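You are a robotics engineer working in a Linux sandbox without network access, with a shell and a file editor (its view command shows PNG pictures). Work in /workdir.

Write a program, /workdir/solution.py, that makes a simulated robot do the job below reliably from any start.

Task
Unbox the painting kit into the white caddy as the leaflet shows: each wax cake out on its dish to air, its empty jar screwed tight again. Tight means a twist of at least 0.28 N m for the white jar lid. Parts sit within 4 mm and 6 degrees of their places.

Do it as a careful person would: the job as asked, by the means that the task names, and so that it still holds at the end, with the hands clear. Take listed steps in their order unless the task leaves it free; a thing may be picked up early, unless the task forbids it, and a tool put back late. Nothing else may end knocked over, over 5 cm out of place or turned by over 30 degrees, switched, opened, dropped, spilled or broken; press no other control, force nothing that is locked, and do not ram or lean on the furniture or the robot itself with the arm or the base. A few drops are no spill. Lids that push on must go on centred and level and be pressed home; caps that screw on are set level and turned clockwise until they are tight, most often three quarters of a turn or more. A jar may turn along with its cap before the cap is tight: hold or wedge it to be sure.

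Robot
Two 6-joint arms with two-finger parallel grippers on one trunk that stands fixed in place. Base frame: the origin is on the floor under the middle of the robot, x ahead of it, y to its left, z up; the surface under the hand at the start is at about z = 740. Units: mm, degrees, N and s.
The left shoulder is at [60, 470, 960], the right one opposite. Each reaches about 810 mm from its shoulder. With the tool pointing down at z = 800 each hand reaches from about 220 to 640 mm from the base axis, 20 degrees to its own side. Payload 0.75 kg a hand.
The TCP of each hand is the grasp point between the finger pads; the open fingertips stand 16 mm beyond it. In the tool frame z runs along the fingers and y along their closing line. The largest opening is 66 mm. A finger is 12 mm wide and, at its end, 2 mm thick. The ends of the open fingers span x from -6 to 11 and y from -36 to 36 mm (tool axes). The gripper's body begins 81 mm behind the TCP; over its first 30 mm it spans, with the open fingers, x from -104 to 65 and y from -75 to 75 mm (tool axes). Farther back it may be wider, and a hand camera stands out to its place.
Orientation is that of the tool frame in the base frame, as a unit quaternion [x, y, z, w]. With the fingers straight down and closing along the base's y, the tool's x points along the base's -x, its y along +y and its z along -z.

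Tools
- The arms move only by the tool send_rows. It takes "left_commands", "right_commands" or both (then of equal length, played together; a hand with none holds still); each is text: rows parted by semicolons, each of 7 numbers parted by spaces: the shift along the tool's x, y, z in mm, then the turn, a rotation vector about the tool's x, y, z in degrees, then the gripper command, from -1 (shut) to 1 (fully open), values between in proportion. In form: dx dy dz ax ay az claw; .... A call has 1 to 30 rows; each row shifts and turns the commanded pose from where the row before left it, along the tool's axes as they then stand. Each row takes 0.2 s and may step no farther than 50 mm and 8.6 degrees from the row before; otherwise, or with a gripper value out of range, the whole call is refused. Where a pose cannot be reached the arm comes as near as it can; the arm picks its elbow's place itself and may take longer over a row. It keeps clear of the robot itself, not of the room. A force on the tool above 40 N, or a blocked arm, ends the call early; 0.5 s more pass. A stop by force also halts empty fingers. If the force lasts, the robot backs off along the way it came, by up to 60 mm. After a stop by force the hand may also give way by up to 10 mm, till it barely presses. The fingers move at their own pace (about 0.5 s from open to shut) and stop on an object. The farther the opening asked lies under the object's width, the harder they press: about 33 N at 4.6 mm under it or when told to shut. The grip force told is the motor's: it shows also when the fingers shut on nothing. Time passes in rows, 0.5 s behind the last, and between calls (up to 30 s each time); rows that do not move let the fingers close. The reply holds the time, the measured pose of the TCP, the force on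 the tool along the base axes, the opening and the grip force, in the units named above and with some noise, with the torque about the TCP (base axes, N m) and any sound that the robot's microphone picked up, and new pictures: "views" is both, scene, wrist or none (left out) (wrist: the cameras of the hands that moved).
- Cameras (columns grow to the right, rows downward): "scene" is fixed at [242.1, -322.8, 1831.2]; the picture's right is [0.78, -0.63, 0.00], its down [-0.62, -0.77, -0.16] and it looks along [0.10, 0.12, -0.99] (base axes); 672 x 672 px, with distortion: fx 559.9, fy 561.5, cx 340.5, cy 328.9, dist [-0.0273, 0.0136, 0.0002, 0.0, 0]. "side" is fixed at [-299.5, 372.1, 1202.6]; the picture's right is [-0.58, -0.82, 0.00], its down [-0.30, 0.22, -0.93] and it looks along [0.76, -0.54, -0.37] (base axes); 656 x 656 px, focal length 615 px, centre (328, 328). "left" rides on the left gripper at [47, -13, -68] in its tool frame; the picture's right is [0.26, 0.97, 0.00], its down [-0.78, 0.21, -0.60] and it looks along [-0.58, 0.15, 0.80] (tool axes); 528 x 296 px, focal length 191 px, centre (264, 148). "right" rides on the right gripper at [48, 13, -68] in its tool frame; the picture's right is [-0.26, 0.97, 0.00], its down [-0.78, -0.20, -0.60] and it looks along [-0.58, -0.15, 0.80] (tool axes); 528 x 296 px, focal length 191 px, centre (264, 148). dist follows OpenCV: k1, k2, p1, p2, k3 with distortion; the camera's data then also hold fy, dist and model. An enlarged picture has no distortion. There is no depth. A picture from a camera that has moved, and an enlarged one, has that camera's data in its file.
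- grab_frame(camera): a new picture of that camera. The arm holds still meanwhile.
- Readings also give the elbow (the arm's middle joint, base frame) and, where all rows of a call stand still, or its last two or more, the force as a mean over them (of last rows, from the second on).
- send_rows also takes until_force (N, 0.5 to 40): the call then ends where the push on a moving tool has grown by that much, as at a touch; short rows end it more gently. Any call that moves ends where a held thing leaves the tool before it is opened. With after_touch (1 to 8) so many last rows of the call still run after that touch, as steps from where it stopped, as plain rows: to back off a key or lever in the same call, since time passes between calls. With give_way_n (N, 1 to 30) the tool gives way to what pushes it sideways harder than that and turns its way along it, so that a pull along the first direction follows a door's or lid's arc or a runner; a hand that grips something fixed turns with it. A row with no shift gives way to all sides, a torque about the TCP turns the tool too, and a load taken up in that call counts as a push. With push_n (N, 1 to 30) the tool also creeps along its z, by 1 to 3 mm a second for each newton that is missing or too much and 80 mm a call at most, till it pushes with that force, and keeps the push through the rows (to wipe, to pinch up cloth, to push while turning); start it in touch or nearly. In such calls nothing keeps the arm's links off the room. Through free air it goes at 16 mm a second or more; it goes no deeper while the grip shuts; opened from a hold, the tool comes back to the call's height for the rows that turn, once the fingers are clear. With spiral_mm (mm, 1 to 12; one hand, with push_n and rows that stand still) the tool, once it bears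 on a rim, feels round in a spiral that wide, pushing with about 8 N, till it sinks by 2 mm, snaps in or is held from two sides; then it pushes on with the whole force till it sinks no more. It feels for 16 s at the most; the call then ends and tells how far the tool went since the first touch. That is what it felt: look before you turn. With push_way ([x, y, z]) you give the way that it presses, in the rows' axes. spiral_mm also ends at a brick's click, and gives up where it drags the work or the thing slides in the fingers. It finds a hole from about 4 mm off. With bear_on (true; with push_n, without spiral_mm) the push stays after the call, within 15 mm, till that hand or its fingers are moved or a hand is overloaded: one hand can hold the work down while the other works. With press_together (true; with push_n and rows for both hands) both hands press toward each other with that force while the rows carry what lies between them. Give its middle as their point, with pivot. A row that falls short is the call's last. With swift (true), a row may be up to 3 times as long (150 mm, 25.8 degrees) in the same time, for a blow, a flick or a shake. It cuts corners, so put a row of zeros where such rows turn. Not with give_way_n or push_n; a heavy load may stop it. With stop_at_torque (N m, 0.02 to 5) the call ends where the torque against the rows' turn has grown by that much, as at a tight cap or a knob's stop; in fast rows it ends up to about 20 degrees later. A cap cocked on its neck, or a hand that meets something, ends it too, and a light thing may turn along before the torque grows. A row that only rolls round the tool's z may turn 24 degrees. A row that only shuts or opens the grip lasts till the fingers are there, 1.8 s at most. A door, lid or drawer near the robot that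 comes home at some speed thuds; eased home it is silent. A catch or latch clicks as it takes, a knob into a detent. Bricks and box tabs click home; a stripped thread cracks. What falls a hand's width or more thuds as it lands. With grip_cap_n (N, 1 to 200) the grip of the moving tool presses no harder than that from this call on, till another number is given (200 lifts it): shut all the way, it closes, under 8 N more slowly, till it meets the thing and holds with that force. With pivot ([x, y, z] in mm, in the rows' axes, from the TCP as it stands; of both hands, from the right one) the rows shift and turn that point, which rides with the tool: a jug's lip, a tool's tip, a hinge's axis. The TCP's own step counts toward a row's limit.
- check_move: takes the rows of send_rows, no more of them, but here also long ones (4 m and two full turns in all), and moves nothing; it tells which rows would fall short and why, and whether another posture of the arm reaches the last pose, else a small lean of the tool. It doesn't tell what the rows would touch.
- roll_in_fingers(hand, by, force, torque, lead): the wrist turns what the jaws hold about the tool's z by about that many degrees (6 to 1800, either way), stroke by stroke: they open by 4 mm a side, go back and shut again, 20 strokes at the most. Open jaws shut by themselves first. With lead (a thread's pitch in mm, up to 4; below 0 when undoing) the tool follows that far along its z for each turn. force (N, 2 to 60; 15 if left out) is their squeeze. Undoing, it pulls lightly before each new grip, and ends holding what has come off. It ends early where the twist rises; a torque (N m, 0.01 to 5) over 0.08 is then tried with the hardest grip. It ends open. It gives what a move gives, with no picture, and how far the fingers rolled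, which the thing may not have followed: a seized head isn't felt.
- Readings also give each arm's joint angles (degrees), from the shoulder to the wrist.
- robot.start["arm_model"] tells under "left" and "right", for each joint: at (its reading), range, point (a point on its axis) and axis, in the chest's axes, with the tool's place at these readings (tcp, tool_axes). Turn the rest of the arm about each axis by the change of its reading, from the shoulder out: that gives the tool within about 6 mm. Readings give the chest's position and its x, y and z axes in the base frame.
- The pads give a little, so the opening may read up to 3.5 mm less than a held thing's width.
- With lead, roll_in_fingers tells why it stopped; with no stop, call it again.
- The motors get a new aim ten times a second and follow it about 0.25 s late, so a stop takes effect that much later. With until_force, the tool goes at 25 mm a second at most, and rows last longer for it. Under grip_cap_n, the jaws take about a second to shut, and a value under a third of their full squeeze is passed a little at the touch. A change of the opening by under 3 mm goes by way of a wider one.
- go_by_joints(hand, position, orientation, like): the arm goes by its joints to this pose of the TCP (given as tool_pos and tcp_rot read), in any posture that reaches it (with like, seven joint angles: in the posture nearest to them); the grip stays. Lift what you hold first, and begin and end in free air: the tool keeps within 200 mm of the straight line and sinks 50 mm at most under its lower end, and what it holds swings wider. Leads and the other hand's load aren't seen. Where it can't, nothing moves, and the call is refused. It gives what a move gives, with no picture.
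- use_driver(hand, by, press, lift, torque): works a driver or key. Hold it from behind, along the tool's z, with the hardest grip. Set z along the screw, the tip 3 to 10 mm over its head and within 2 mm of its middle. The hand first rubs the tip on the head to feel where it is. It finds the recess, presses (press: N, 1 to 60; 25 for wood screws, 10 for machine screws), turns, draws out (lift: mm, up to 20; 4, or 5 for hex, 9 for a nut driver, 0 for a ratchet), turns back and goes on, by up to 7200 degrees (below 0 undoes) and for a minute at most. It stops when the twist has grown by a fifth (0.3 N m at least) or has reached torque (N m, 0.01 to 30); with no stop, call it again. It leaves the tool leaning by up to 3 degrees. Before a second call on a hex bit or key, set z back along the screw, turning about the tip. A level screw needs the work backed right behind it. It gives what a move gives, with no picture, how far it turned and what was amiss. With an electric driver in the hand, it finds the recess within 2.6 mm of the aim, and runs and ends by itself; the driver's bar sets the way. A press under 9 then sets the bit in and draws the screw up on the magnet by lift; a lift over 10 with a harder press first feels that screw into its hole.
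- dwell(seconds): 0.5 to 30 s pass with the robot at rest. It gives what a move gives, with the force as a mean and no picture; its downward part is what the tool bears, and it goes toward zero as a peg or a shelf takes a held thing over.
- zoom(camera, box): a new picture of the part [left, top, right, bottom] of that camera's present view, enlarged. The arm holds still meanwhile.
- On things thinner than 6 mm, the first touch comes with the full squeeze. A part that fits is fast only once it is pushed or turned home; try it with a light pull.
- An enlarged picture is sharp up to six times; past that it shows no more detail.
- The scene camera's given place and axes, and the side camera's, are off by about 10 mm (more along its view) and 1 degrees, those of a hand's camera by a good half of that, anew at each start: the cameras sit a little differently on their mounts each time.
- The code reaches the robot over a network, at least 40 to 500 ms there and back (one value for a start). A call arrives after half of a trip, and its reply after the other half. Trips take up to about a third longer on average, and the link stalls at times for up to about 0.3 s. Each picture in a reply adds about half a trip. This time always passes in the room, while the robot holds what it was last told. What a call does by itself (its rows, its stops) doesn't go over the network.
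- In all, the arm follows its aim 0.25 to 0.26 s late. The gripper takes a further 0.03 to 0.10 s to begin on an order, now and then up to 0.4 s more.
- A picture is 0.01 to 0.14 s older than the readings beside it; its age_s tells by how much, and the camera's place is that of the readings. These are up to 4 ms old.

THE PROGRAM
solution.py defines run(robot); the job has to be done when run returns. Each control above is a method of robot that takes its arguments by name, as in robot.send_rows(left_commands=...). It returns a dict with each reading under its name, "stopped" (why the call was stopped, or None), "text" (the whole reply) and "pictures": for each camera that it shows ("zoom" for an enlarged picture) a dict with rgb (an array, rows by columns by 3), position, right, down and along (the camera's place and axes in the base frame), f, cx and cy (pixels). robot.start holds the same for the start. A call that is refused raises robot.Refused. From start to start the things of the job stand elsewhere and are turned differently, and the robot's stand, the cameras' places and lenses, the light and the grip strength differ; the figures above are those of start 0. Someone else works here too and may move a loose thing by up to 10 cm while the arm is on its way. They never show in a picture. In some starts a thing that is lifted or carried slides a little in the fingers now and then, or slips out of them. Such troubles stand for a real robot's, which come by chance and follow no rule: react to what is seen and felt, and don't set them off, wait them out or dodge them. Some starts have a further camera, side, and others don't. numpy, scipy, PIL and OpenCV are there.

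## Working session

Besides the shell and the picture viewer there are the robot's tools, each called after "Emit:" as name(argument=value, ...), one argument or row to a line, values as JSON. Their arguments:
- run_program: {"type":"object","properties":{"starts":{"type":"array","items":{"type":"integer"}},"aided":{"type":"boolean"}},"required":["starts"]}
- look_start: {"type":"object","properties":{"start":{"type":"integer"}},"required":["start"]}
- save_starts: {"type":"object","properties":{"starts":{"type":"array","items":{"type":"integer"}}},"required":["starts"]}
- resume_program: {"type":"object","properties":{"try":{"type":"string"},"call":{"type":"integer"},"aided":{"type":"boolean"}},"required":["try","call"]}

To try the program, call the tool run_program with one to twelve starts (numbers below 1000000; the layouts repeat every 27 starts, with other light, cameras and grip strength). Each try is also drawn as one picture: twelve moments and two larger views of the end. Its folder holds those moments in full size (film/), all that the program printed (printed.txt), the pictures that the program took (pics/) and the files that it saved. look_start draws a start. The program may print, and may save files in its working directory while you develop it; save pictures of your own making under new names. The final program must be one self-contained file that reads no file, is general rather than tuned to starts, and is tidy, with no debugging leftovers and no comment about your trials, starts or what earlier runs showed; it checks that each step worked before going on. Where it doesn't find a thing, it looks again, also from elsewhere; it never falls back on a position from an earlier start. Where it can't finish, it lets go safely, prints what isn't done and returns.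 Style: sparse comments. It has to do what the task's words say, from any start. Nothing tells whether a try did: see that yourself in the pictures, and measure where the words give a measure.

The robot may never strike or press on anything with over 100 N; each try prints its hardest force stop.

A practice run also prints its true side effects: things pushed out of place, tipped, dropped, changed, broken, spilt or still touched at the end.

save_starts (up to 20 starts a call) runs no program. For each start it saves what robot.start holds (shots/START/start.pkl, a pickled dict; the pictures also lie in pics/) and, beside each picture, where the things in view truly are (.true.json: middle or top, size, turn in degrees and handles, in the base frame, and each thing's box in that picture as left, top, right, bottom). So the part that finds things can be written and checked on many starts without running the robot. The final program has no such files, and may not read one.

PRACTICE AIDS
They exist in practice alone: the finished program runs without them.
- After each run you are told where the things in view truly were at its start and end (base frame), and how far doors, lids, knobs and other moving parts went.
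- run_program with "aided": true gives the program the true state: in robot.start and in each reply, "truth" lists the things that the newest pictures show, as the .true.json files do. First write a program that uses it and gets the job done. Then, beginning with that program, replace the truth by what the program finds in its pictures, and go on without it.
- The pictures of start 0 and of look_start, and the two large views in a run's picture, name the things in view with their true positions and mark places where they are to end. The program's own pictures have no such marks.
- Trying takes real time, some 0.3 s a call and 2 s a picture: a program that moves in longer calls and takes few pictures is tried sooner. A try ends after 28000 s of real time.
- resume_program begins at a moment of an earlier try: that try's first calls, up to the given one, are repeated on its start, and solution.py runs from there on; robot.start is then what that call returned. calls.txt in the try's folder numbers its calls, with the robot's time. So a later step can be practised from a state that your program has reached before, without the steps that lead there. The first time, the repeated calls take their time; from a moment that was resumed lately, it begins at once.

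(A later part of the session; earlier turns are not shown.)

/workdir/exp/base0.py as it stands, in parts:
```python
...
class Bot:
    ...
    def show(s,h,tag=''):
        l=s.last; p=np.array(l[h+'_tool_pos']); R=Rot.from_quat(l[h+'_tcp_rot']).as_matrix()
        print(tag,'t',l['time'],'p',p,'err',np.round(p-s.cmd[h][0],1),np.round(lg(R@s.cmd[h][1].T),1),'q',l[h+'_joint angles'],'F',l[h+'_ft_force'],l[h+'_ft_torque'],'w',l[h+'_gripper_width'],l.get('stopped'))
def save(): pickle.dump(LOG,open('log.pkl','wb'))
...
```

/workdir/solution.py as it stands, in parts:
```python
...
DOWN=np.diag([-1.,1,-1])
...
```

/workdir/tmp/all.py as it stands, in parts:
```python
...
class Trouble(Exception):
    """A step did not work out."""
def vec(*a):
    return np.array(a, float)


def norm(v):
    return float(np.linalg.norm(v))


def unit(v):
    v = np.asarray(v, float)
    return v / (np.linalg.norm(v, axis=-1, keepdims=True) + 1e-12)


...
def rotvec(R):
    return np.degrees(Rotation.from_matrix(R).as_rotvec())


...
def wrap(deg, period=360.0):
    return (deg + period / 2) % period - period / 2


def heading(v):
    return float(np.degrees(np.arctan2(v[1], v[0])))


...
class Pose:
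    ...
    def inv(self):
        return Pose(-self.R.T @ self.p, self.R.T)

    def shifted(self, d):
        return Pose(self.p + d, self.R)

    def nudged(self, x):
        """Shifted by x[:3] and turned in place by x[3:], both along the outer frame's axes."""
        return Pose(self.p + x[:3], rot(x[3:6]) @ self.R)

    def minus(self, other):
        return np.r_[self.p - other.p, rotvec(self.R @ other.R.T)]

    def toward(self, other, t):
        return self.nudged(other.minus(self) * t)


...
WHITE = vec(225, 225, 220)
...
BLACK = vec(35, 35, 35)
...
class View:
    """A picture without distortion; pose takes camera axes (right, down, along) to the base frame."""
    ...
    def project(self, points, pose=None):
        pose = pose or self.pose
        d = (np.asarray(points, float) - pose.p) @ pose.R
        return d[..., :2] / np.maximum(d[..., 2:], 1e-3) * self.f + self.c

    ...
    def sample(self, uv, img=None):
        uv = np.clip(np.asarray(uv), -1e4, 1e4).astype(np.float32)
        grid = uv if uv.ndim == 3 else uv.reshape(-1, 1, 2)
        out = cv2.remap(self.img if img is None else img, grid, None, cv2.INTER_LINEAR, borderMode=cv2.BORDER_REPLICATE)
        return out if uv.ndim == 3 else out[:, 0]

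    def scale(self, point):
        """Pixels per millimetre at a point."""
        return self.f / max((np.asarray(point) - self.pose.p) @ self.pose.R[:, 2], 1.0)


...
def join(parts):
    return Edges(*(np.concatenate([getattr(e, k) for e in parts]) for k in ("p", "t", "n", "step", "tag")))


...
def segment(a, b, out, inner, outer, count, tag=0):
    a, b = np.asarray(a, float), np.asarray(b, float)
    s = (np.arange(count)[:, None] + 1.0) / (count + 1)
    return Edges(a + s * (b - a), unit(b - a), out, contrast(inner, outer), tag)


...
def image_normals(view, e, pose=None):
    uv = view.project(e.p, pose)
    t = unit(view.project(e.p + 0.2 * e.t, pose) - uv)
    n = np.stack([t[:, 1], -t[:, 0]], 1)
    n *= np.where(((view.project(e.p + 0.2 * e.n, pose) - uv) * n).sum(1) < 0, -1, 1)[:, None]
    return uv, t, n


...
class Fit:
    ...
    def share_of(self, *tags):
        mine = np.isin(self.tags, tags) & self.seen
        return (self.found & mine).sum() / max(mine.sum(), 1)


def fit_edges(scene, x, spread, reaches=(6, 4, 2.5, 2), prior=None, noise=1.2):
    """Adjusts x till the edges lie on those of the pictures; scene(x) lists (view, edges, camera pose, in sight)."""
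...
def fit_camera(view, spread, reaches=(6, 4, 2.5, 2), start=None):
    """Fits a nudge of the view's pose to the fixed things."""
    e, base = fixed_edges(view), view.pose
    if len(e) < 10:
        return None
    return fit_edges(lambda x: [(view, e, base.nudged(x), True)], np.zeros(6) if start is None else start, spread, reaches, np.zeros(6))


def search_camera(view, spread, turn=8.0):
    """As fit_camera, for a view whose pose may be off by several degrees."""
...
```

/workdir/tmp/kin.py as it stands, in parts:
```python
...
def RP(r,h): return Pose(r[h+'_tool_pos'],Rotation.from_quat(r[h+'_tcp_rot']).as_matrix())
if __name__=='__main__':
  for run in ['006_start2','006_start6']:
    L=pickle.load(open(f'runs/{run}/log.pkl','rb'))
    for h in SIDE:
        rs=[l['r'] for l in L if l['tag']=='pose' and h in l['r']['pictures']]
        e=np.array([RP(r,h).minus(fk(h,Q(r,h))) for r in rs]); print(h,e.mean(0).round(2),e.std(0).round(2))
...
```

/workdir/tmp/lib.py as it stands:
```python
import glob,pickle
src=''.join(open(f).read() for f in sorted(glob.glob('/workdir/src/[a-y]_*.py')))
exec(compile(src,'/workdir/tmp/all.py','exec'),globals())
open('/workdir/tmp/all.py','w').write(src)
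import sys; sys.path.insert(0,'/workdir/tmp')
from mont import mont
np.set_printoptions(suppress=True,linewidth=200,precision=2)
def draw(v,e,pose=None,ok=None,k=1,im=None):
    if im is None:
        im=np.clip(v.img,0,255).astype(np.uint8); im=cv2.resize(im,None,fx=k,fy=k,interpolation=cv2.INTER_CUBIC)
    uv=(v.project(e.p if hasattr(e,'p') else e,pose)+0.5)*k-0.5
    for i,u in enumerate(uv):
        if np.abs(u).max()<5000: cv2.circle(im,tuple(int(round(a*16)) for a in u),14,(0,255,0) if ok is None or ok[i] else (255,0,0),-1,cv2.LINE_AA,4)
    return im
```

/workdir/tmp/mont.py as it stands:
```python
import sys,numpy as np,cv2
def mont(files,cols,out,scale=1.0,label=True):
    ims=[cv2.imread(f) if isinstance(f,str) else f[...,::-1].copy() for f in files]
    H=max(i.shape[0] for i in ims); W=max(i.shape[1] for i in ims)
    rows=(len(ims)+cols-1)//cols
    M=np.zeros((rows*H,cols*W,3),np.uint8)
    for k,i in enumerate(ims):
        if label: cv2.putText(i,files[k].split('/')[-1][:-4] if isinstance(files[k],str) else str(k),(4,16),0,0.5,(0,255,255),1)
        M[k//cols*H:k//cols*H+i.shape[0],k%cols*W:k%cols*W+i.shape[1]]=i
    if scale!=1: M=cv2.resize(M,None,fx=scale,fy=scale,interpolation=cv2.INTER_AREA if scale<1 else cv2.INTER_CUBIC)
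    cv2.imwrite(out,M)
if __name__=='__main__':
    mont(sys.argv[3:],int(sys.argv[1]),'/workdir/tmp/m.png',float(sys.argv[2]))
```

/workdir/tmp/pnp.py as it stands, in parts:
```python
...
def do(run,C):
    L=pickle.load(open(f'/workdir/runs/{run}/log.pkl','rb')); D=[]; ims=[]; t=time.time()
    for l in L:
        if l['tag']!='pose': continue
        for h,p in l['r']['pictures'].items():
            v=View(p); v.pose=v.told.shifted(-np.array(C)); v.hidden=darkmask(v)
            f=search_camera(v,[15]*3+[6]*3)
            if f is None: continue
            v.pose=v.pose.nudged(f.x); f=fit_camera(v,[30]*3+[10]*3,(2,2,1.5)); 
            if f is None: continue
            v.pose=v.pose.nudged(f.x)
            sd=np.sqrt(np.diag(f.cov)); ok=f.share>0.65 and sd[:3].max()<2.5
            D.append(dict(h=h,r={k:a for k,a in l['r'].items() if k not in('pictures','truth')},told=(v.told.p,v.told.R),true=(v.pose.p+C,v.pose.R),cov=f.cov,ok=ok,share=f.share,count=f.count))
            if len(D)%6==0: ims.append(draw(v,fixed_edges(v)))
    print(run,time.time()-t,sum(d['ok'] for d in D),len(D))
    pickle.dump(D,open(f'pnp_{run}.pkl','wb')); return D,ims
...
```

View /workdir/tmp/m.png

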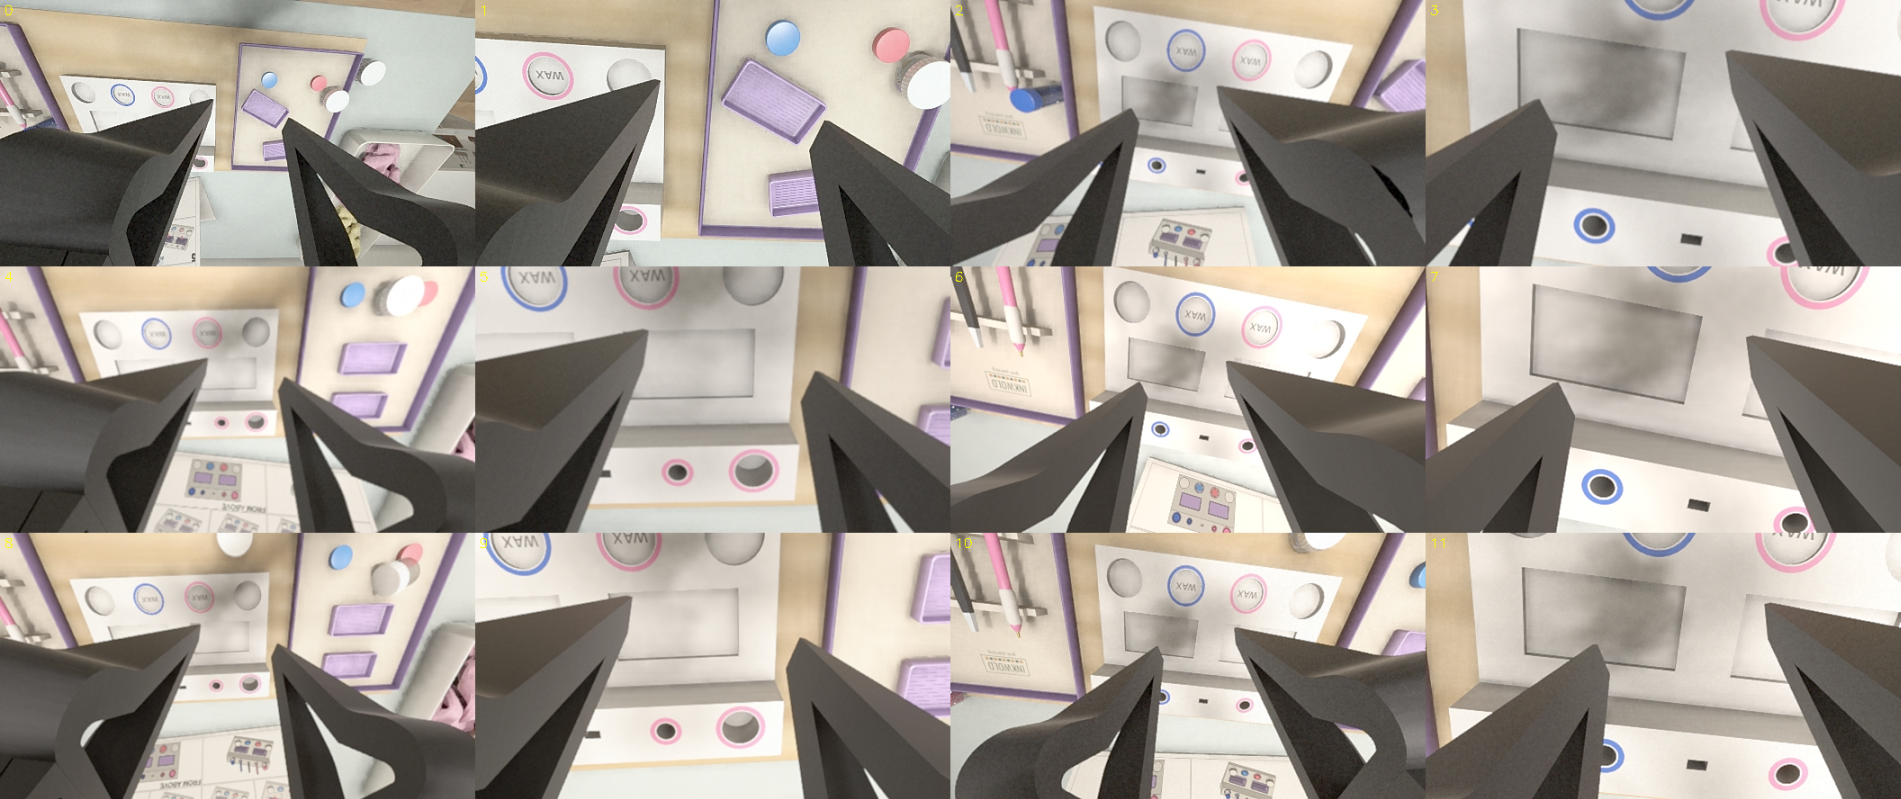

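```bash
cd /workdir/tmp; cat > fing.py <<'E'
from lib import *
from kin import Q,RP
par=dict(xa=6,xb=-6,t=2,a1=.3,b1=.4,a2=.3,a3=0.05,y0=0,lean=0)
def edges(g,w,eye,L=30):
    E=[]
    for s in(1,-1):
        P=lambda x,y,z: vec(x,s*(w/2+g['y0']+y+g['lean']*(16-z)),z)
        A,B,C=P(g['xa'],0,16),P(g['xb'],0,16),P(g['xa'],g['t'],16)
        E+=[segment(C,P(g['xa']+g['a1']*L,g['t']+g['b1']*L,16-L),X+s*Y,BLACK,WHITE,24,1),segment(A,C,Z+X,BLACK,WHITE,2,2)]
        if w>8:
            if s*eye[1]<w/2-1: E+=[segment(A,B,-s*Y,BLACK,WHITE,8,3),segment(B,P(g['xb']-g['a3']*L,0,16-L),-s*Y,BLACK,WHITE,24,4)]
            elif s*eye[1]>w/2+1: E+=[segment(A,P(g['xa']+g['a2']*L,0,16-L),-s*Y,BLACK,WHITE,24,5)]
    return join(E)
S=[]
for run in ['007_start0','007_start1','007_start3','006_start2','006_start6']:
    L=pickle.load(open(f'/workdir/runs/{run}/log.pkl','rb')); F=[l['r'] for l in L if l['tag']=='fing']; n=len(F)//2
    last={}
    FF=[]
    for l in L:
        last.update(l['r'])
        if l['tag']=='fing': FF.append(dict(last))
    for h,fs in(('left',FF[:n]),('right',FF[n:])):
        vs=[]
        for r in fs:
            v=View(r['pictures']['zoom']); v.pose=RP(r,h).inv()*v.told; v.w=r[h+'_gripper_width']; vs.append(v)
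        g=np.arange(-18,18.1,1.5); G=np.stack(np.meshgrid(g,g,g),-1).reshape(-1,3); sc=np.zeros(len(G))
        for v in vs[:3]:
            e=edges(par,v.w,vec(0,0,0),12); lum=cv2.GaussianBlur(np.clip(v.img.mean(2),40,110),(0,0),2); uv,t,nn=image_normals(v,e)
            U=v.project(e.p[None]-G[:,None]); sc+=(v.sample(U+5*nn,lum)-v.sample(U-5*nn,lum)).sum(1)
        x=np.r_[G[sc.argmax()],0,0,0]; S.append((vs,x,run,h))
keys=list(par); N=6*len(S)
eyes=[vs[0].pose.p+x[:3] for vs,x,_,_ in S]
for Lf,re in((10,(14,10,8,6,4)),(20,(8,6,4,3)),(28,(5,4,3,2,2))):
    def scene(x):
        g=dict(zip(keys,x[N:]))
        return [(v,edges(g,v.w,eyes[i],Lf),v.pose.nudged(x[6*i:6*i+6]),True) for i,(vs,_,_,_) in enumerate(S) for v in vs]
    x0=np.r_[np.concatenate([s[1] for s in S]),list(par.values())] if Lf==10 else f.x
    f=fit_edges(scene,x0,([6]*3+[.5]*3)*len(S)+[0.01,1,1,.3,.3,.3,.3,.5,.02],re,np.r_[np.zeros(N),list(par.values())])
    eyes=[vs[0].pose.p+f.x[6*i:6*i+3] for i,(vs,_,_,_) in enumerate(S)]
    print({k:round(float(a),3) for k,a in zip(keys,f.x[N:])},[round(float(f.share_of(t)),2) for t in range(1,6)],f.misses[f.found].std())
print(f.x[:N].reshape(-1,6))
sc=scene(f.x); st=np.cumsum([0]+[len(s[1]) for s in sc])
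mont([draw(sc[i][0],sc[i][1],sc[i][2],f.found[st[i]:st[i+1]]) for i in(0,1,2,3,5,14)],3,'/workdir/tmp/m.png')
E
python3 fing.py
```

```text
{'xa': 6.0, 'xb': -3.975, 't': 1.333, 'a1': 0.234, 'b1': 0.284, 'a2': -0.785, 'a3': 0.296, 'y0': -0.106, 'lean': 0.072} [0.72, 0.85, 0.93, 0.93, 0.84] 0.47244230620137745
{'xa': 6.0, 'xb': -3.927, 't': 1.476, 'a1': 0.205, 'b1': 0.334, 'a2': -0.695, 'a3': 0.334, 'y0': -0.098, 'lean': 0.089} [0.71, 0.81, 0.94, 0.93, 0.63] 0.4667585033141502
{'xa': 6.0, 'xb': -3.976, 't': 1.544, 'a1': 0.196, 'b1': 0.357, 'a2': -0.652, 'a3': 0.343, 'y0': -0.066, 'lean': 0.093} [0.69, 0.82, 0.93, 0.92, 0.62] 0.40780209238459647
[[ 1.12 -5.83 -0.94  0.3   0.18  0.3 ]
 [-9.    4.72  8.02  0.58 -0.22  0.57]
 [-1.98 -3.81 -2.45  0.23  0.16  0.42]
 [-5.81  0.99  9.39  0.31  0.28  0.04]
 [-0.6   1.26 -2.27 -0.    0.26  0.32]
 [ 1.85 -6.2  -0.32 -0.54 -0.14 -0.3 ]
 [-1.03  1.58 14.18  0.14 -0.35  0.32]
 [-0.82  3.04 -1.83 -0.2  -0.28 -0.24]
 [-4.15  3.15  1.91  0.36  0.05 -0.1 ]
 [ 0.25 -1.24  1.94  0.2  -0.04  0.54]]
```

View /workdir/tmp/m.png

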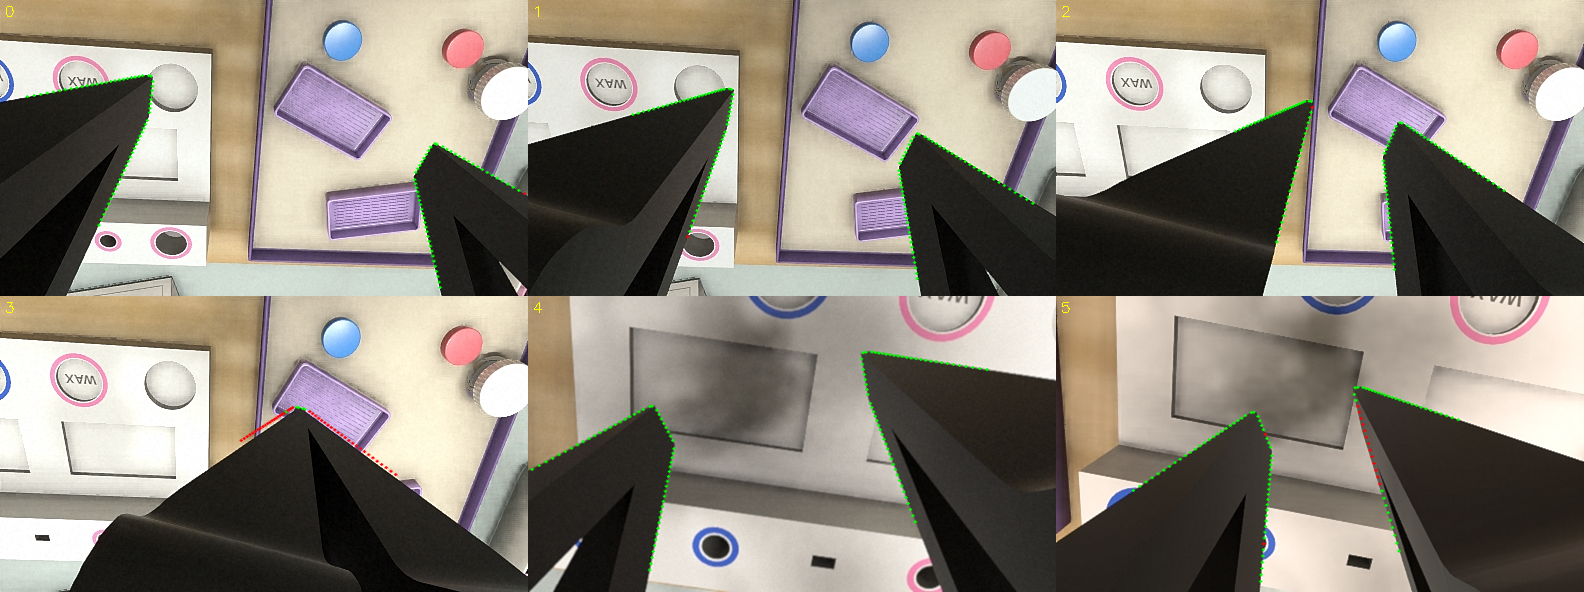

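```bash
cd /workdir
cd tmp; sed -i 's/par=dict(xa=6,xb=-6,t=2,a1=.3,b1=.4,a2=.3,a3=0.05,y0=0,lean=0)/par=dict(xa=8.3,xb=-1.7,t=1.5,a1=.2,b1=.4,a2=.3,a3=0.34,y0=0,lean=0.09)/; s/if s\*eye\[1\]<w\/2-1:/if s*eye[1]<w\/2-3:/; /elif s\*eye/d; s/v.w=r\[h+._gripper_width.\]; vs.append(v)/v.w=r[h+"_gripper_width"]; vs+=[v]*(v.w>8)/; s/for i in(0,1,2,3,5,14)/for i in(0,1,2,3,5,14)/' fing.py; python3 fing.py
```

```text
{'xa': 8.3, 'xb': -1.628, 't': 1.568, 'a1': 0.189, 'b1': 0.378, 'a2': 0.3, 'a3': 0.336, 'y0': -0.08, 'lean': 0.088} [0.84, 0.84, 0.92, 0.93, 0.0] 0.39157310872331574
{'xa': 8.3, 'xb': -1.624, 't': 1.561, 'a1': 0.193, 'b1': 0.359, 'a2': 0.3, 'a3': 0.354, 'y0': -0.054, 'lean': 0.095} [0.85, 0.79, 0.94, 0.92, 0.0] 0.3929430405139775
{'xa': 8.3, 'xb': -1.668, 't': 1.58, 'a1': 0.195, 'b1': 0.354, 'a2': 0.3, 'a3': 0.355, 'y0': -0.045, 'lean': 0.097} [0.86, 0.76, 0.93, 0.91, 0.0] 0.38020422260917924
[[ 3.38 -6.01 -0.92  0.2   0.2   0.25]
 [-6.77  4.81  7.97  0.63 -0.15  0.57]
 [ 0.19 -4.25 -2.57  0.05  0.24  0.25]
 [-3.52  1.08  9.35  0.37  0.3   0.05]
 [ 1.66  1.2  -2.35 -0.03  0.31  0.32]
 [ 4.1  -5.84 -0.48 -0.41 -0.05 -0.14]
 [ 1.27  1.56 14.11  0.12 -0.3   0.33]
 [ 1.6   2.72 -1.89 -0.28 -0.29 -0.43]
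 [-1.81  3.1   1.85  0.32  0.05 -0.1 ]
 [ 2.58 -1.23  1.89  0.22 -0.03  0.52]]
```

```bash
cd /workdir; cat > src/d_kin.py <<'E'


# ---------------------------------------------------------------- kinematics and the hand's shape

UPPER, ELBOW_BEND, FORE, HAND = 305.94, 11.25, 300.0, 200.0
Q_LOW, Q_HIGH = vec(-175, -104, 2, -175, -105, -175), vec(175, 70, 178, 175, 126, 175)
TIP, PAD_X = 16.0, 3.3
MASSES = (0.8, 0.7, 0.7)


def about_y(deg):
    c, s = np.cos(np.radians(deg)), np.sin(np.radians(deg))
    return np.array([[c, 0, s], [0, 1, 0], [-s, 0, c]])


def about_z(deg):
    c, s = np.cos(np.radians(deg)), np.sin(np.radians(deg))
    return np.array([[c, -s, 0], [s, c, 0], [0, 0, 1]])


def shoulder(side):
    return vec(60, 470 * side, 960)


def chain(side, q, stretch=(0.0, 0.0)):
    """Tool pose, elbow, wrist and the joints' axes at the six joint angles q."""
    waist = about_z(-side * q[0])
    elbow = shoulder(side) + waist @ about_y(q[1] + ELBOW_BEND)[:, 2] * (UPPER + stretch[0])
    fore = waist @ about_y(q[1] + q[2])
    wrist = elbow + fore[:, 2] * (FORE + stretch[1])
    rolled = fore @ about_z(-side * q[3])
    R = rolled @ about_y(q[4]) @ about_z(-side * q[5])
    axes = np.array([-side * Z, waist[:, 1], waist[:, 1], -side * fore[:, 2], rolled[:, 1], -side * R[:, 2]])
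    return Pose(wrist + R[:, 2] * HAND, R), elbow, wrist, axes


def jacobian(side, q):
    """Tool shift (mm) and turn (degrees) for each degree of each joint."""
    tool, elbow, wrist, axes = chain(side, q)
    levers = tool.p - np.array([shoulder(side)] * 2 + [elbow] + [wrist] * 3)
    return np.vstack([np.radians(np.cross(axes, levers)).T, axes.T])


def gravity_torques(side, q):
    tool, elbow, wrist, axes = chain(side, q)
    base = shoulder(side)
    weights = [(1, base + 0.7 * (elbow - base)), (2, elbow + 0.6 * (wrist - elbow)), (5, tool((-8, 0, -110)))]
    pivots = [base, base, elbow, wrist, wrist, wrist]
    return vec(*[sum(axes[j] @ np.cross(at - pivots[j], -Z) * m * 0.0098 for m, (last, at) in zip(MASSES, weights) if last >= j)
                 for j in range(6)])


def inverse(side, pose, near=None):
    """Joint angles for a tool pose, elbow up, or None; near picks the wrist's branch."""
    d = pose.p - pose.R[:, 2] * HAND - shoulder(side)
    length = norm(d)
    if not 130 < length < UPPER + FORE - 0.3:
        return None
    q0 = -side * heading(d)
    lift = np.degrees(np.arccos((UPPER ** 2 + length ** 2 - FORE ** 2) / (2 * UPPER * length)))
    bend = np.degrees(np.arccos((length ** 2 - UPPER ** 2 - FORE ** 2) / (2 * UPPER * FORE)))
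    q1, q2 = np.degrees(np.arccos(d[2] / length)) - lift - ELBOW_BEND, bend + ELBOW_BEND
    W = (about_z(-side * q0) @ about_y(q1 + q2)).T @ pose.R
    q4 = np.degrees(np.arccos(np.clip(W[2, 2], -1, 1)))
    q3, q5 = -side * np.degrees(np.arctan2(W[1, 2], W[0, 2])), -side * np.degrees(np.arctan2(W[2, 1], -W[2, 0]))
    q = vec(q0, q1, q2, q3, q4, q5)
    flipped = vec(q0, q1, q2, wrap(q3 + 180), -q4, wrap(q5 + 180))
    if near is not None and abs(wrap(flipped[3] - near[3])) + abs(q4 + near[4]) < abs(wrap(q3 - near[3])) + abs(q4 - near[4]):
        q = flipped
    if near is not None:
        q[[3, 5]] = near[[3, 5]] + wrap(q[[3, 5]] - near[[3, 5]])
    return q


def finger_point(s, width, x, y, back):
    """A point of finger s, y out from its inner face and back from its tip, in the tool frame."""
    return vec(x, s * (width / 2 + y + 0.097 * back), TIP - back)


def finger_edges(width, eye, length=26.0):
    parts = []
    for s in (1, -1):
        near, far, outer = (finger_point(s, width, x, y, 0) for x, y in ((8.3, 0), (-1.65, 0), (8.3, 1.55)))
        parts += [segment(outer, finger_point(s, width, 8.3 + 0.195 * length, 1.55 + 0.354 * length, length),
                          X + s * Y, BLACK, WHITE, 24), segment(near, outer, X + Z, BLACK, WHITE, 2)]
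        if s * eye[1] < width / 2 - 3:
            parts += [segment(near, far, -s * Y, BLACK, WHITE, 8),
                      segment(far, finger_point(s, width, -1.65 - 0.355 * length, 0, length), -s * Y, BLACK, WHITE, 24)]
    return join(parts)


def finger_section(s, width, back):
    thick = np.interp(back, (0, 38, 55, 75), (1.6, 15.5, 30, 34))
    near, far = 8.3 + 0.2 * back + np.interp(back, (38, 55), (0, 3)), -1.7 - 0.355 * min(back, 50)
    inner = -0.097 * back * (back > 45)
    return np.array([finger_point(s, width, x, y, back) for x in (near, far) for y in (inner, thick)])


def finger_mask(view, tool, width, grow=3):
    mask = np.zeros(view.img.shape[:2], np.uint8)
    for s in (1, -1):
        for a, b in ((0, 38), (38, 55), (55, 68)):
            uv = view.project(tool(np.vstack([finger_section(s, width, a), finger_section(s, width, b)])))
            cv2.fillConvexPoly(mask, cv2.convexHull(np.clip(uv, -3000, 3000).round().astype(np.int32)), 1)
    return cv2.dilate(mask, np.ones((2 * grow + 1,) * 2, np.uint8)).astype(np.float32)
E
cat > src/e_arm.py <<'E'


# ---------------------------------------------------------------- one arm: where it truly is, and how to move it

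BASE, OFFSET, GIVE, STRETCH, PAD, MOUNT, LOCAL = (slice(a, b) for a, b in zip((0, 6, 12, 18, 20, 23, 29), (6, 12, 18, 20, 23, 29, 35)))
LOCAL_SPREAD = vec(0.7, 0.7, 0.7, 0.2, 0.2, 0.3)
MODEL_SPREAD = np.r_[20, 20, 3, 0.3, 0.3, 1.2, 1, 1, 1, 3, 2, 2, 0.01, 0.15, 0.3, 0.6, 0.8, 0.01, 0.7, 0.7, 0.6, 0.6, 0.6,
                     7, 7, 7, 0.6, 0.6, 0.6, LOCAL_SPREAD]
OPEN = 66.0
WRIST_BOX = (0, 0, 528, 296)


class Arm:
    """The readings come from the motors; a Kalman filter fed by the hand's camera turns them into true poses."""

    def __init__(self, rig, name):
        self.rig, self.name, self.side = rig, name, SIDE[name]
        self.x, self.P = np.zeros(len(MODEL_SPREAD)), np.diag(MODEL_SPREAD ** 2)
        self.q, self.opening, self.cap = None, OPEN, None
        self.read(rig.robot.start)
        self.aim = self.q.copy()
        self.lead = np.array([[-0.2, -0.25, -0.9, -0.3, -0.25, -0.15], [0.2, 0.15, 0.5, 0.3, 0.15, 0.15]])
        self.mount = self.told.inv() * View(rig.robot.start["pictures"][name]).told
        self.known = False

    def read(self, reply):
        key = self.name + "_"
        if key + "tool_pos" not in reply:
            return
        self.told = Pose(reply[key + "tool_pos"], Rotation.from_quat(reply[key + "tcp_rot"]).as_matrix())
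        self.width, self.force = reply[key + "gripper_width"], np.array(reply[key + "ft_force"])
        self.torque = np.array(reply[key + "ft_torque"])
        q = np.delete(np.array(reply[key + "joint angles"], float), 2)
        J = jacobian(self.side, q)
        q = q + np.linalg.solve(J.T @ J + 0.5 * np.eye(6), J.T @ self.told.minus(chain(self.side, q)[0]))
        if self.q is not None:
            keep = np.exp(-norm(J @ (q - self.q) * vec(1, 1, 1, 3, 3, 3)) / 150 - 0.002)
            self.x[LOCAL] *= keep
            self.P[LOCAL] *= keep
            self.P[:, LOCAL] *= keep
            self.P[LOCAL, LOCAL] += np.diag(LOCAL_SPREAD ** 2) * (1 - keep ** 2)
        self.q = q

    def true_pose(self, q, x=None):
        x = self.x if x is None else x
        tool = chain(self.side, q + x[OFFSET] + x[GIVE] * gravity_torques(self.side, q), x[STRETCH])[0] * Pose(x[PAD])
        pivot = Pose(shoulder(self.side))
        return (self.rig.from_base * pivot.nudged(x[BASE]) * pivot.inv() * tool).nudged(x[LOCAL])

    def camera_pose(self, x=None):
        x = self.x if x is None else x
        return self.true_pose(self.q, x) * self.mount.nudged(x[MOUNT])

    @property
    def pose(self):
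        return self.true_pose(self.q)

    def joints_for(self, pose, near=None, exact=True):
        """Joint readings at which the tool truly has this pose, or None."""
        pivot = Pose(shoulder(self.side))
        to_arm = (self.rig.from_base * pivot.nudged(self.x[BASE]) * pivot.inv()).inv()
        q = inverse(self.side, to_arm * pose * Pose(-self.x[PAD]), None if near is None else near + self.x[OFFSET])
        if q is None:
            return None
        q = q - self.x[OFFSET]
        for _ in range(2 * exact):
            J = jacobian(self.side, q + self.x[OFFSET])
            miss = pose.minus(self.true_pose(q))
            q = q + np.linalg.solve(J.T @ J + 0.002 * np.eye(6), J.T @ np.r_[to_arm.R @ miss[:3], to_arm.R @ miss[3:]])
        return q

    # -- seeing

    def picture(self, box=None):
        if box is None:
            pic = self.rig.call("grab_frame", camera=self.name)["pictures"][self.name]
        else:
            pic = self.rig.call("zoom", camera=self.name, box=[int(round(b)) for b in box])["pictures"]["zoom"]
        return self.place_view(View(pic))

    def place_view(self, view):
        view.pose, view.tool = self.camera_pose(), self.pose
        view.hidden = finger_mask(view, view.tool, self.width)
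        return view

    def camera_slopes(self):
        now = self.camera_pose()
        return np.stack([self.camera_pose(self.x + 0.01 * d).minus(now) / 0.01 for d in np.eye(len(self.x))], 1)

    def absorb(self, H, change, cov):
        """Updates the filter, given the change and the remaining covariance of the quantity H x."""
        before = H @ self.P @ H.T
        gain = self.P @ H.T @ np.linalg.inv(before)
        self.x = self.x + gain @ change
        self.P = self.P - gain @ (before - cov) @ gain.T
        return gain

    def fix(self, view):
        """Corrects the hand's pose by the fixed things in a fresh view; tells whether that worked."""
        H = self.camera_slopes()
        spread = H @ self.P @ H.T
        fit = None
        if self.known:
            doubt = np.sqrt(np.trace(spread[3:, 3:])) / 57 + np.sqrt(np.trace(spread[:3, :3])) / 120
            first = float(np.clip(1.5 * doubt * view.f, 3, 12))
            fit = fit_camera(view, spread, (first, 0.6 * first + 0.8, 2.5, 2))
        if fit is None or fit.share < 0.55:
            wide = search_camera(view, spread + np.diag(vec(3, 3, 3, 1, 1, 1) ** 2), 8.0 if not self.known else 3.0)
            if wide and wide.share > 0.6 and wide.count > 150:
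                fit = fit_camera(view, spread, (2.5, 2), wide.x)
        good = fit is not None and fit.share >= 0.55 and fit.count >= (25 if self.known else 150)
        if good:
            seen = view.pose.nudged(fit.x)
            gain = self.absorb(H, fit.x, fit.cov)
            self.x = self.x + gain @ seen.minus(self.camera_pose())
            self.known = True
        self.place_view(view)
        return good

    def look(self, box=None):
        view = self.picture(box)
        view.fixed = self.fix(view)
        return view

    def learn_mount(self, views):
        """Finds the camera's place on the hand from the fingertips; views are (view, opening)."""
        mount = self.mount
        grid = np.arange(-19.5, 19.6, 1.5)
        shifts = np.stack(np.meshgrid(grid, grid, grid), -1).reshape(-1, 3)
        score = np.zeros(len(shifts))
        for view, width in views:
            view.hidden = None
            e = finger_edges(width, np.zeros(3), 12)[::3]
            light = cv2.GaussianBlur(np.clip(view.img.mean(2), 45, 110), (0, 0), 2)
            n, uv = image_normals(view, e, mount)[2], view.project(e.p[None] - shifts[:, None], mount)
            score += (view.sample(uv + 5 * n, light) - view.sample(uv - 5 * n, light)).sum(1)
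        x = np.r_[shifts[score.argmax()], 0, 0, 0]
        spread = self.P[MOUNT, MOUNT]
        for length, reaches in ((12, (12, 8, 6, 4)), (26, (6, 4, 3, 2, 2))):
            edges = [finger_edges(width, mount.p + x[:3], length) for _, width in views]
            fit = fit_edges(lambda x: [(v, e, mount.nudged(x), True) for (v, _), e in zip(views, edges)], x, spread, reaches,
                            self.x[MOUNT], noise=2.0)
            x = fit.x
        if fit.share > 0.55:
            self.absorb(np.eye(len(self.x))[MOUNT], x - self.x[MOUNT], fit.cov)
        return fit.share > 0.55

    # -- moving

    def rows(self, aims, opening=None):
        """Rows that take the commanded pose through these joint angles."""
        if opening is not None:
            self.opening = float(np.clip(opening, 0, OPEN))
        rows, before = [], chain(self.side, self.aim)[0]
        for aim in aims:
            after = chain(self.side, aim)[0]
            step = before.inv() * after
            rows.append(" ".join("%.4f" % v for v in (*step.p, *rotvec(step.R), self.opening / 33 - 1)))
            before, self.aim = after, aim
        return rows

    def aims_along(self, path):
        """Commands for a path of joint angles that lead each joint by as much as its friction holds it back."""
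        aims, before, lead = [], self.q, self.aim - self.q
        for q in path:
            moved = q - before
            lead = np.where(moved > 0.02, self.lead[1], np.where(moved < -0.02, self.lead[0], np.clip(lead, *self.lead)))
            aims.append(np.clip(q + lead, Q_LOW + 0.5, Q_HIGH - 0.5))
            before = np.where(np.abs(moved) > 0.02, q, before)
        return aims

    def within_steps(self, aims):
        out, before = [], self.aim
        for aim in aims:
            step = chain(self.side, aim)[0].minus(chain(self.side, before)[0])
            count = int(max(norm(step[:3]) / 45, norm(step[3:]) / 7.8)) + 1
            out += [before + (aim - before) * (k + 1) / count for k in range(count)]
            before = aim
        return out

    def follow(self, path, opening=None, free=True, **options):
        """Moves through a path of joint angles, one row each."""
        start = self.q
        aims = self.within_steps(self.aims_along(path))
        for k in range(0, len(aims), 30):
            rows = self.rows(aims[k:k + 30], opening)
            reply = self.rig.call("send_rows", **{self.name + "_commands": ";".join(rows)}, **options)
            if reply["stopped"] or "out of reach" in reply["text"]:
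                return reply
        if free:
            last = path[-1] - (path[-3] if len(path) > 2 else start)
            for j in np.flatnonzero((np.abs(last) > 0.1) & ((self.q - start) * last > 0.05 * np.abs(last))):
                way = int(last[j] > 0)
                self.lead[way, j] += 0.3 * np.clip(self.aim[j] - self.q[j] - self.lead[way, j], -0.3, 0.3)
        return reply

    def line(self, target, step=12.0, turn=4.0):
        """Joint angles along a straight line to a true pose, easing in and out."""
        start = self.pose
        gap = target.minus(start)
        count = int(np.ceil(max(norm(gap[:3]) / step, norm(gap[3:]) / turn, 0.01)))
        shares = (np.arange(count) + 1.0) / count
        if count > 1:
            t = (np.arange(count + 2) + 1.0) / (count + 2)
            shares = 0.35 * t + 0.65 * (3 - 2 * t) * t * t
        path, q = [], self.q
        for share in shares:
            q = self.joints_for(start.toward(target, share), q)
            if q is None or (q < Q_LOW).any() or (q > Q_HIGH).any():
                raise Trouble("the %s arm cannot reach that far" % self.name)
            path.append(q)
        return path

    def move(self, target, step=12.0, **options):
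        return self.follow(self.line(target, step), **options)

    def settle(self, target, within=0.5, tries=4):
        """Trims the pose till the tool is where it should be."""
        for _ in range(tries):
            miss = target.minus(self.pose)
            if norm(miss * vec(1, 1, 0.6, 0.7, 0.7, 0.7)) < within:
                break
            self.move(target)
        return target.minus(self.pose)

    def grip(self, opening, cap=None, rows=1):
        options = {} if cap is None or cap == self.cap else {"grip_cap_n": cap}
        self.cap = cap or self.cap
        return self.rig.call("send_rows", **{self.name + "_commands": ";".join(self.rows([self.aim] * rows, opening))}, **options)


class Rig:
    """The robot, its two arms and the way from the base frame to the work frame."""

    def __init__(self, robot):
        self.robot, self.from_base, self.arms = robot, Pose(), {}
        self.arms = {name: Arm(self, name) for name in SIDE}

    def call(self, control, **arguments):
        reply = getattr(self.robot, control)(**arguments)
        for arm in self.arms.values():
            arm.read(reply)
        return reply
E
cat > build.sh <<'E'
#!/bin/bash
# build.sh [extra files]: solution.py = src/[a-y]_*.py + extras (default src/z_main.py)
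cd /workdir; cat src/[a-y]_*.py ${@:-src/z_main.py} > solution.py
E
chmod +x build.sh
cat > exp/dbg.py <<'E'

import pickle, time
np.set_printoptions(suppress=True,linewidth=200,precision=2)
LOG=[]; OUT=open('out.txt','w')
def say(*a): print(*a,file=OUT,flush=True)
_call=Rig.call
def call(self,control,**k):
    r=_call(self,control,**k)
    LOG.append(dict(c=control,k=k,r=dict(r),aim={n:a.aim.copy() for n,a in self.arms.items()},q={n:a.q.copy() for n,a in self.arms.items()}))
    if 'time' in r: self.time=r['time']
    if r.get('truth'): self.truth=r['truth']
    return r
Rig.call=call
KNOWN=('time','left_','right_','chest','left joints','right joints','taken')
def extra(r): return [t for t in r['text'].split('\n') if not t.startswith(KNOWN)]
def st(a,tag,r=None):
    say(tag,'t',a.rig.time,'p',a.pose.p,'lead',a.aim-a.q,'F',a.force,a.torque,'w',a.width,(r['stopped'],extra(r)) if r else '')
def save(): pickle.dump(LOG,open('log.pkl','wb'))
def caddy_truth(robot):
    C=np.array([t['centre'] for t in robot.start['truth'] if 'tweez' in t['name']][0])+[43,282,0]; C=np.round((C-[20,-5,0])/50)*50+[20,-5,0]; C[2]=0
    return C
def joint_move(a,q,**k):
    n=int(np.abs(q-a.q).max()/5)+2; t=(np.arange(n)+1)/n; t=0.35*t+0.65*(3-2*t)*t*t
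    return a.follow([a.q+(q-a.q)*s for s in t],**k)
def sync(a):
    T=chain(a.side,a.q)[0]; a.aim=a.q.copy()
    return a.rig.call('go_by_joints',hand=a.name,position=list(map(float,T.p)),orientation=list(map(float,Rotation.from_matrix(T.R).as_quat())),like=list(map(float,np.insert(a.q,2,0))))
def park(a): return joint_move(a,inverse(a.side,Pose([50,a.side*200,980],about_z(-a.side*90)@DOWN)))
def tool(p,yaw,tilt=0): return Pose(p,about_z(yaw)@about_y(-tilt)@DOWN)
def calibrate(a):
    s=a.side
    joint_move(a,a.joints_for(tool([-70,s*40,910],-s*30,0)))
    vs=[]
    for w in (66,40):
        a.grip(w); vs.append((a.picture((144,70,384,204)),a.width))
    say('mount',a.learn_mount(vs),a.x[MOUNT]); a.grip(66)
    for T in [None,tool([-90,s*120,880],-s*95,10),tool([-100,s*200,870],s*30,0),tool([-60,s*60,880],-s*40,35),tool([-60,s*260,880],-s*20,15)]:
        if T is not None:
            q=a.joints_for(T)
            if q is None: continue
            joint_move(a,q)
        b=a.pose; v=a.look(); say('fix',v.fixed,a.pose.minus(b))
    say(a.x)
E
cat > exp/e4.py <<'E'
def run(robot):
  try:
    rig=Rig(robot); C=caddy_truth(robot); rig.from_base=Pose(-C); rig.time=0
    L,R=rig.arms['left'],rig.arms['right']
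    for a in (L,R): st(a,'sync',sync(a))
    st(R,'park',park(R)); calibrate(L); a=L
    rng=np.random.default_rng(0)
    for i in range(6):
        T=tool(vec(-60,150,860)+rng.uniform(-25,25,3),rng.uniform(-60,0),rng.uniform(0,20))
        a.move(T); m=[T.minus(a.pose)]
        for k in range(3): a.move(T); m.append(T.minus(a.pose))
        say('settle',*[x[:3].round(1) for x in m],m[-1][3:])
    say(a.lead)
    # touch the board
    T=tool([-135,100,790],-40); a.move(T.shifted(Z*60)); a.look(); a.move(T); a.settle(T); a.look(); a.grip(20)
    for z in (775,769,767,765,763,761,759):
        st(a,f'down{z}',a.move(tool([-135,100,z],-40),step=3,free=False))
    a.move(T); a.settle(T); st(a,'up')
    st(a,'until',a.move(tool([-135,100,750],-40),step=3,free=False,until_force=6))
    st(a,'zero',a.grip(20))
    a.aim=a.q.copy()
    st(a,'raw up',a.follow([a.joints_for(a.pose.shifted(Z*k*5),a.q) for k in range(1,7)],free=False))
    st(a,'sync',sync(a))
    a.move(T); a.settle(T); st(a,'up')
    T0=a.pose; st(a,'until2',a.move(tool([-135,100,750],-40),step=3,free=False,until_force=12))
    st(a,'sync',sync(a)); a.move(T); st(a,'up')
    # shape pictures
    a.grip(66)
    for yaw in (-125,-80,-35,10):
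        T=tool([-100,150,930],yaw); a.move(T); a.look()
        v=View(robot.start['pictures']['side']); u=v.project(a.pose.p+C+Z*90); h=200*v.scale(a.pose.p+C)
        rig.call('zoom',camera='side',box=[int(b) for b in np.clip([u[0]-h,u[1]-h,u[0]+h,u[1]+h],0,656)]); LOG[-1]['pose']=(a.pose.p+C,a.pose.R)
    park(a); rig.call('grab_frame',camera='scene')
  finally: save()
E
./build.sh exp/dbg.py exp/e4.py
```

```text
(no output)
```

Emit:
run_program(
  starts=[0],
  aided=true,
)

```text
start 0: the program crashed; ended at 6 s after 3 calls; force stops 0; side effects: none; picture: runs/008_start0/film.png
truly, at the start (base frame, mm): wax jar middle [391.0, 209.0, 767.0], turned -45.0 degrees; pink wax cake middle [365.0, 175.0, 758.0], turned -90.0 degrees; lilac sorting tray middle [423.0, 80.0, 761.0], turned -116.0 degrees; pink placing pen middle [427.0, -382.0, 778.0], turned 90.0 degrees; pink drill tube middle [551.0, -584.0, 767.0], turned 128.0 degrees; wax jar middle [339.0, 264.0, 754.0], turned -142.0 degrees; blue wax cake middle [365.0, 79.0, 758.0], turned -90.0 degrees; lilac sorting tray middle [521.0, 135.0, 761.0], turned -79.0 degrees; blue placing pen middle [427.0, -492.0, 778.0], turned 90.0 degrees; blue drill tube middle [478.0, -346.0, 780.0], turned 7.0 degrees; guarded tweezers middle [427.0, -437.0, 774.0], turned 90.0 degrees; white jar lid middle [391.0, 209.0, 778.0], turned -45.0 degrees; white jar lid middle [339.0, 264.0, 765.0], turned -142.0 degrees; white desk caddy middle [470.0, -155.0, 775.0], turned -90.0 degrees; unboxing project board middle [445.0, -155.0, 744.0], turned -90.0 degrees; purple kit carton middle [445.0, 127.0, 759.0], turned -90.0 degrees
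truly, at the end (base frame, mm): wax jar middle [391.0, 209.0, 767.0], turned -45.0 degrees; pink wax cake middle [365.0, 175.0, 758.0], turned -90.0 degrees; lilac sorting tray middle [423.0, 80.0, 761.0], turned -116.0 degrees; pink placing pen middle [427.0, -382.0, 778.0], turned 90.0 degrees; pink drill tube middle [551.0, -584.0, 767.0], turned 128.0 degrees; wax jar middle [339.0, 264.0, 754.0], turned -142.0 degrees; blue wax cake middle [365.0, 79.0, 758.0], turned -90.0 degrees; lilac sorting tray middle [521.0, 135.0, 761.0], turned -79.0 degrees; blue placing pen middle [427.0, -492.0, 778.0], turned 90.0 degrees; blue drill tube middle [478.0, -346.0, 780.0], turned 7.0 degrees; guarded tweezers middle [427.0, -437.0, 774.0], turned 90.0 degrees; white jar lid middle [391.0, 209.0, 778.0], turned -45.0 degrees; white jar lid middle [339.0, 264.0, 765.0], turned -142.0 degrees; purple kit carton middle [445.0, 127.0, 759.0], turned -90.0 degrees; unboxing project board middle [445.0, -155.0, 744.0], turned -90.0 degrees; white desk caddy middle [470.0, -155.0, 775.0], turned -90.0 degrees
Traceback (most recent call last):
  File "solution.py", line 818, in run
    st(R,'park',park(R)); calibrate(L); a=L
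                          ~~~~~~~~~^^^
  File "solution.py", line 801, in calibrate
    joint_move(a,a.joints_for(tool([-70,s*40,910],-s*30,0)))
    ~~~~~~~~~~^^^^^^^^^^^^^^^^^^^^^^^^^^^^^^^^^^^^^^^^^^^^^^
  File "solution.py", line 792, in joint_move
    n=int(np.abs(q-a.q).max()/5)+2; t=(np.arange(n)+1)/n; t=0.35*t+0.65*(3-2*t)*t*t
                 ~^~~~
TypeError: unsupported operand type(s) for -: 'NoneType' and 'float'
```

```bash
cd /workdir; cat $(ls -d runs/* | tail -1)/out.txt
```

```text
sync t 0.9 p [-194.6   242.1  1071.29] lead [ 0.03 -0.29  0.03 -0.05 -0.02  0.01] F [-0.7 -0.9  2.3] [-0.01  0.    0.02] w 66.0 (None, [])
sync t 1.8 p [-109.39  -54.8  1036.2 ] lead [ 0.04 -0.25 -0.01 -0.1   0.06 -0.05] F [0.2 0.9 1.5] [0.   0.01 0.02] w 66.0 (None, [])
park t 6.1 p [-419.   -47.   973.6] lead [ 0.21 -0.92 -0.15 -0.04  0.05 -0.04] F [-0.6  4.7  0.8] [-0.15 -0.05 -0.02] w 66.0 (None, [])
```

```bash
cd /workdir; python3 - <<'E'
s=open('exp/dbg.py').read()
s=s.replace("def calibrate(a):","""def reachable(a,T):
    while True:
        q=a.joints_for(T)
        if q is not None and q[2]>35: return q
        T=T.shifted(unit((a.rig.from_base(shoulder(a.side))-T.p)*[1,1,0])*15)
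def calibrate(a):""").replace("a.joints_for(tool([-70,s*40,910],-s*30,0))","reachable(a,tool([-70,s*40,910],-s*30,0))").replace("q=a.joints_for(T)\n            if q is None: continue","q=reachable(a,T)")
open('exp/dbg.py','w').write(s)
s=open('exp/e4.py').read()
s=s.replace("vec(-60,150,860)","vec(-80,220,860)").replace("[-135,100,","[-150,150,").replace("[-100,150,930]","[-100,200,930]")
open('exp/e4.py','w').write(s)
E
./build.sh exp/dbg.py exp/e4.py
```

```text
(no output)
```

Emit:
run_program(
  starts=[0],
  aided=true,
)

```text
start 0: the program ran to its end; ended at 136 s after 90 calls; force stops 0; side effects: none; picture: runs/009_start0/film.png
truly, at the start (base frame, mm): wax jar middle [391.0, 209.0, 767.0], turned -45.0 degrees; pink wax cake middle [365.0, 175.0, 758.0], turned -90.0 degrees; lilac sorting tray middle [423.0, 80.0, 761.0], turned -116.0 degrees; pink placing pen middle [427.0, -382.0, 778.0], turned 90.0 degrees; pink drill tube middle [551.0, -584.0, 767.0], turned 128.0 degrees; wax jar middle [339.0, 264.0, 754.0], turned -142.0 degrees; blue wax cake middle [365.0, 79.0, 758.0], turned -90.0 degrees; lilac sorting tray middle [521.0, 135.0, 761.0], turned -79.0 degrees; blue placing pen middle [427.0, -492.0, 778.0], turned 90.0 degrees; blue drill tube middle [478.0, -346.0, 780.0], turned 7.0 degrees; guarded tweezers middle [427.0, -437.0, 774.0], turned 90.0 degrees; white jar lid middle [391.0, 209.0, 778.0], turned -45.0 degrees; white jar lid middle [339.0, 264.0, 765.0], turned -142.0 degrees; white desk caddy middle [470.0, -155.0, 775.0], turned -90.0 degrees; unboxing project board middle [445.0, -155.0, 744.0], turned -90.0 degrees; purple kit carton middle [445.0, 127.0, 759.0], turned -90.0 degrees
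truly, at the end (base frame, mm): wax jar middle [395.0, 216.0, 767.0], turned -46.0 degrees; pink wax cake middle [369.0, 184.0, 758.0], turned -91.0 degrees; lilac sorting tray middle [440.0, 115.0, 761.0], turned -118.0 degrees; pink placing pen middle [427.0, -382.0, 778.0], turned 90.0 degrees; pink drill tube middle [551.0, -584.0, 767.0], turned 128.0 degrees; wax jar middle [340.0, 268.0, 754.0], turned -138.0 degrees; blue wax cake middle [367.0, 88.0, 758.0], turned -91.0 degrees; lilac sorting tray middle [524.0, 140.0, 761.0], turned -81.0 degrees; blue placing pen middle [427.0, -492.0, 778.0], turned 90.0 degrees; blue drill tube middle [478.0, -346.0, 780.0], turned 7.0 degrees; guarded tweezers middle [427.0, -437.0, 774.0], turned 90.0 degrees; white jar lid middle [395.0, 216.0, 778.0], turned -46.0 degrees; white jar lid middle [340.0, 268.0, 765.0], turned -138.0 degrees
```

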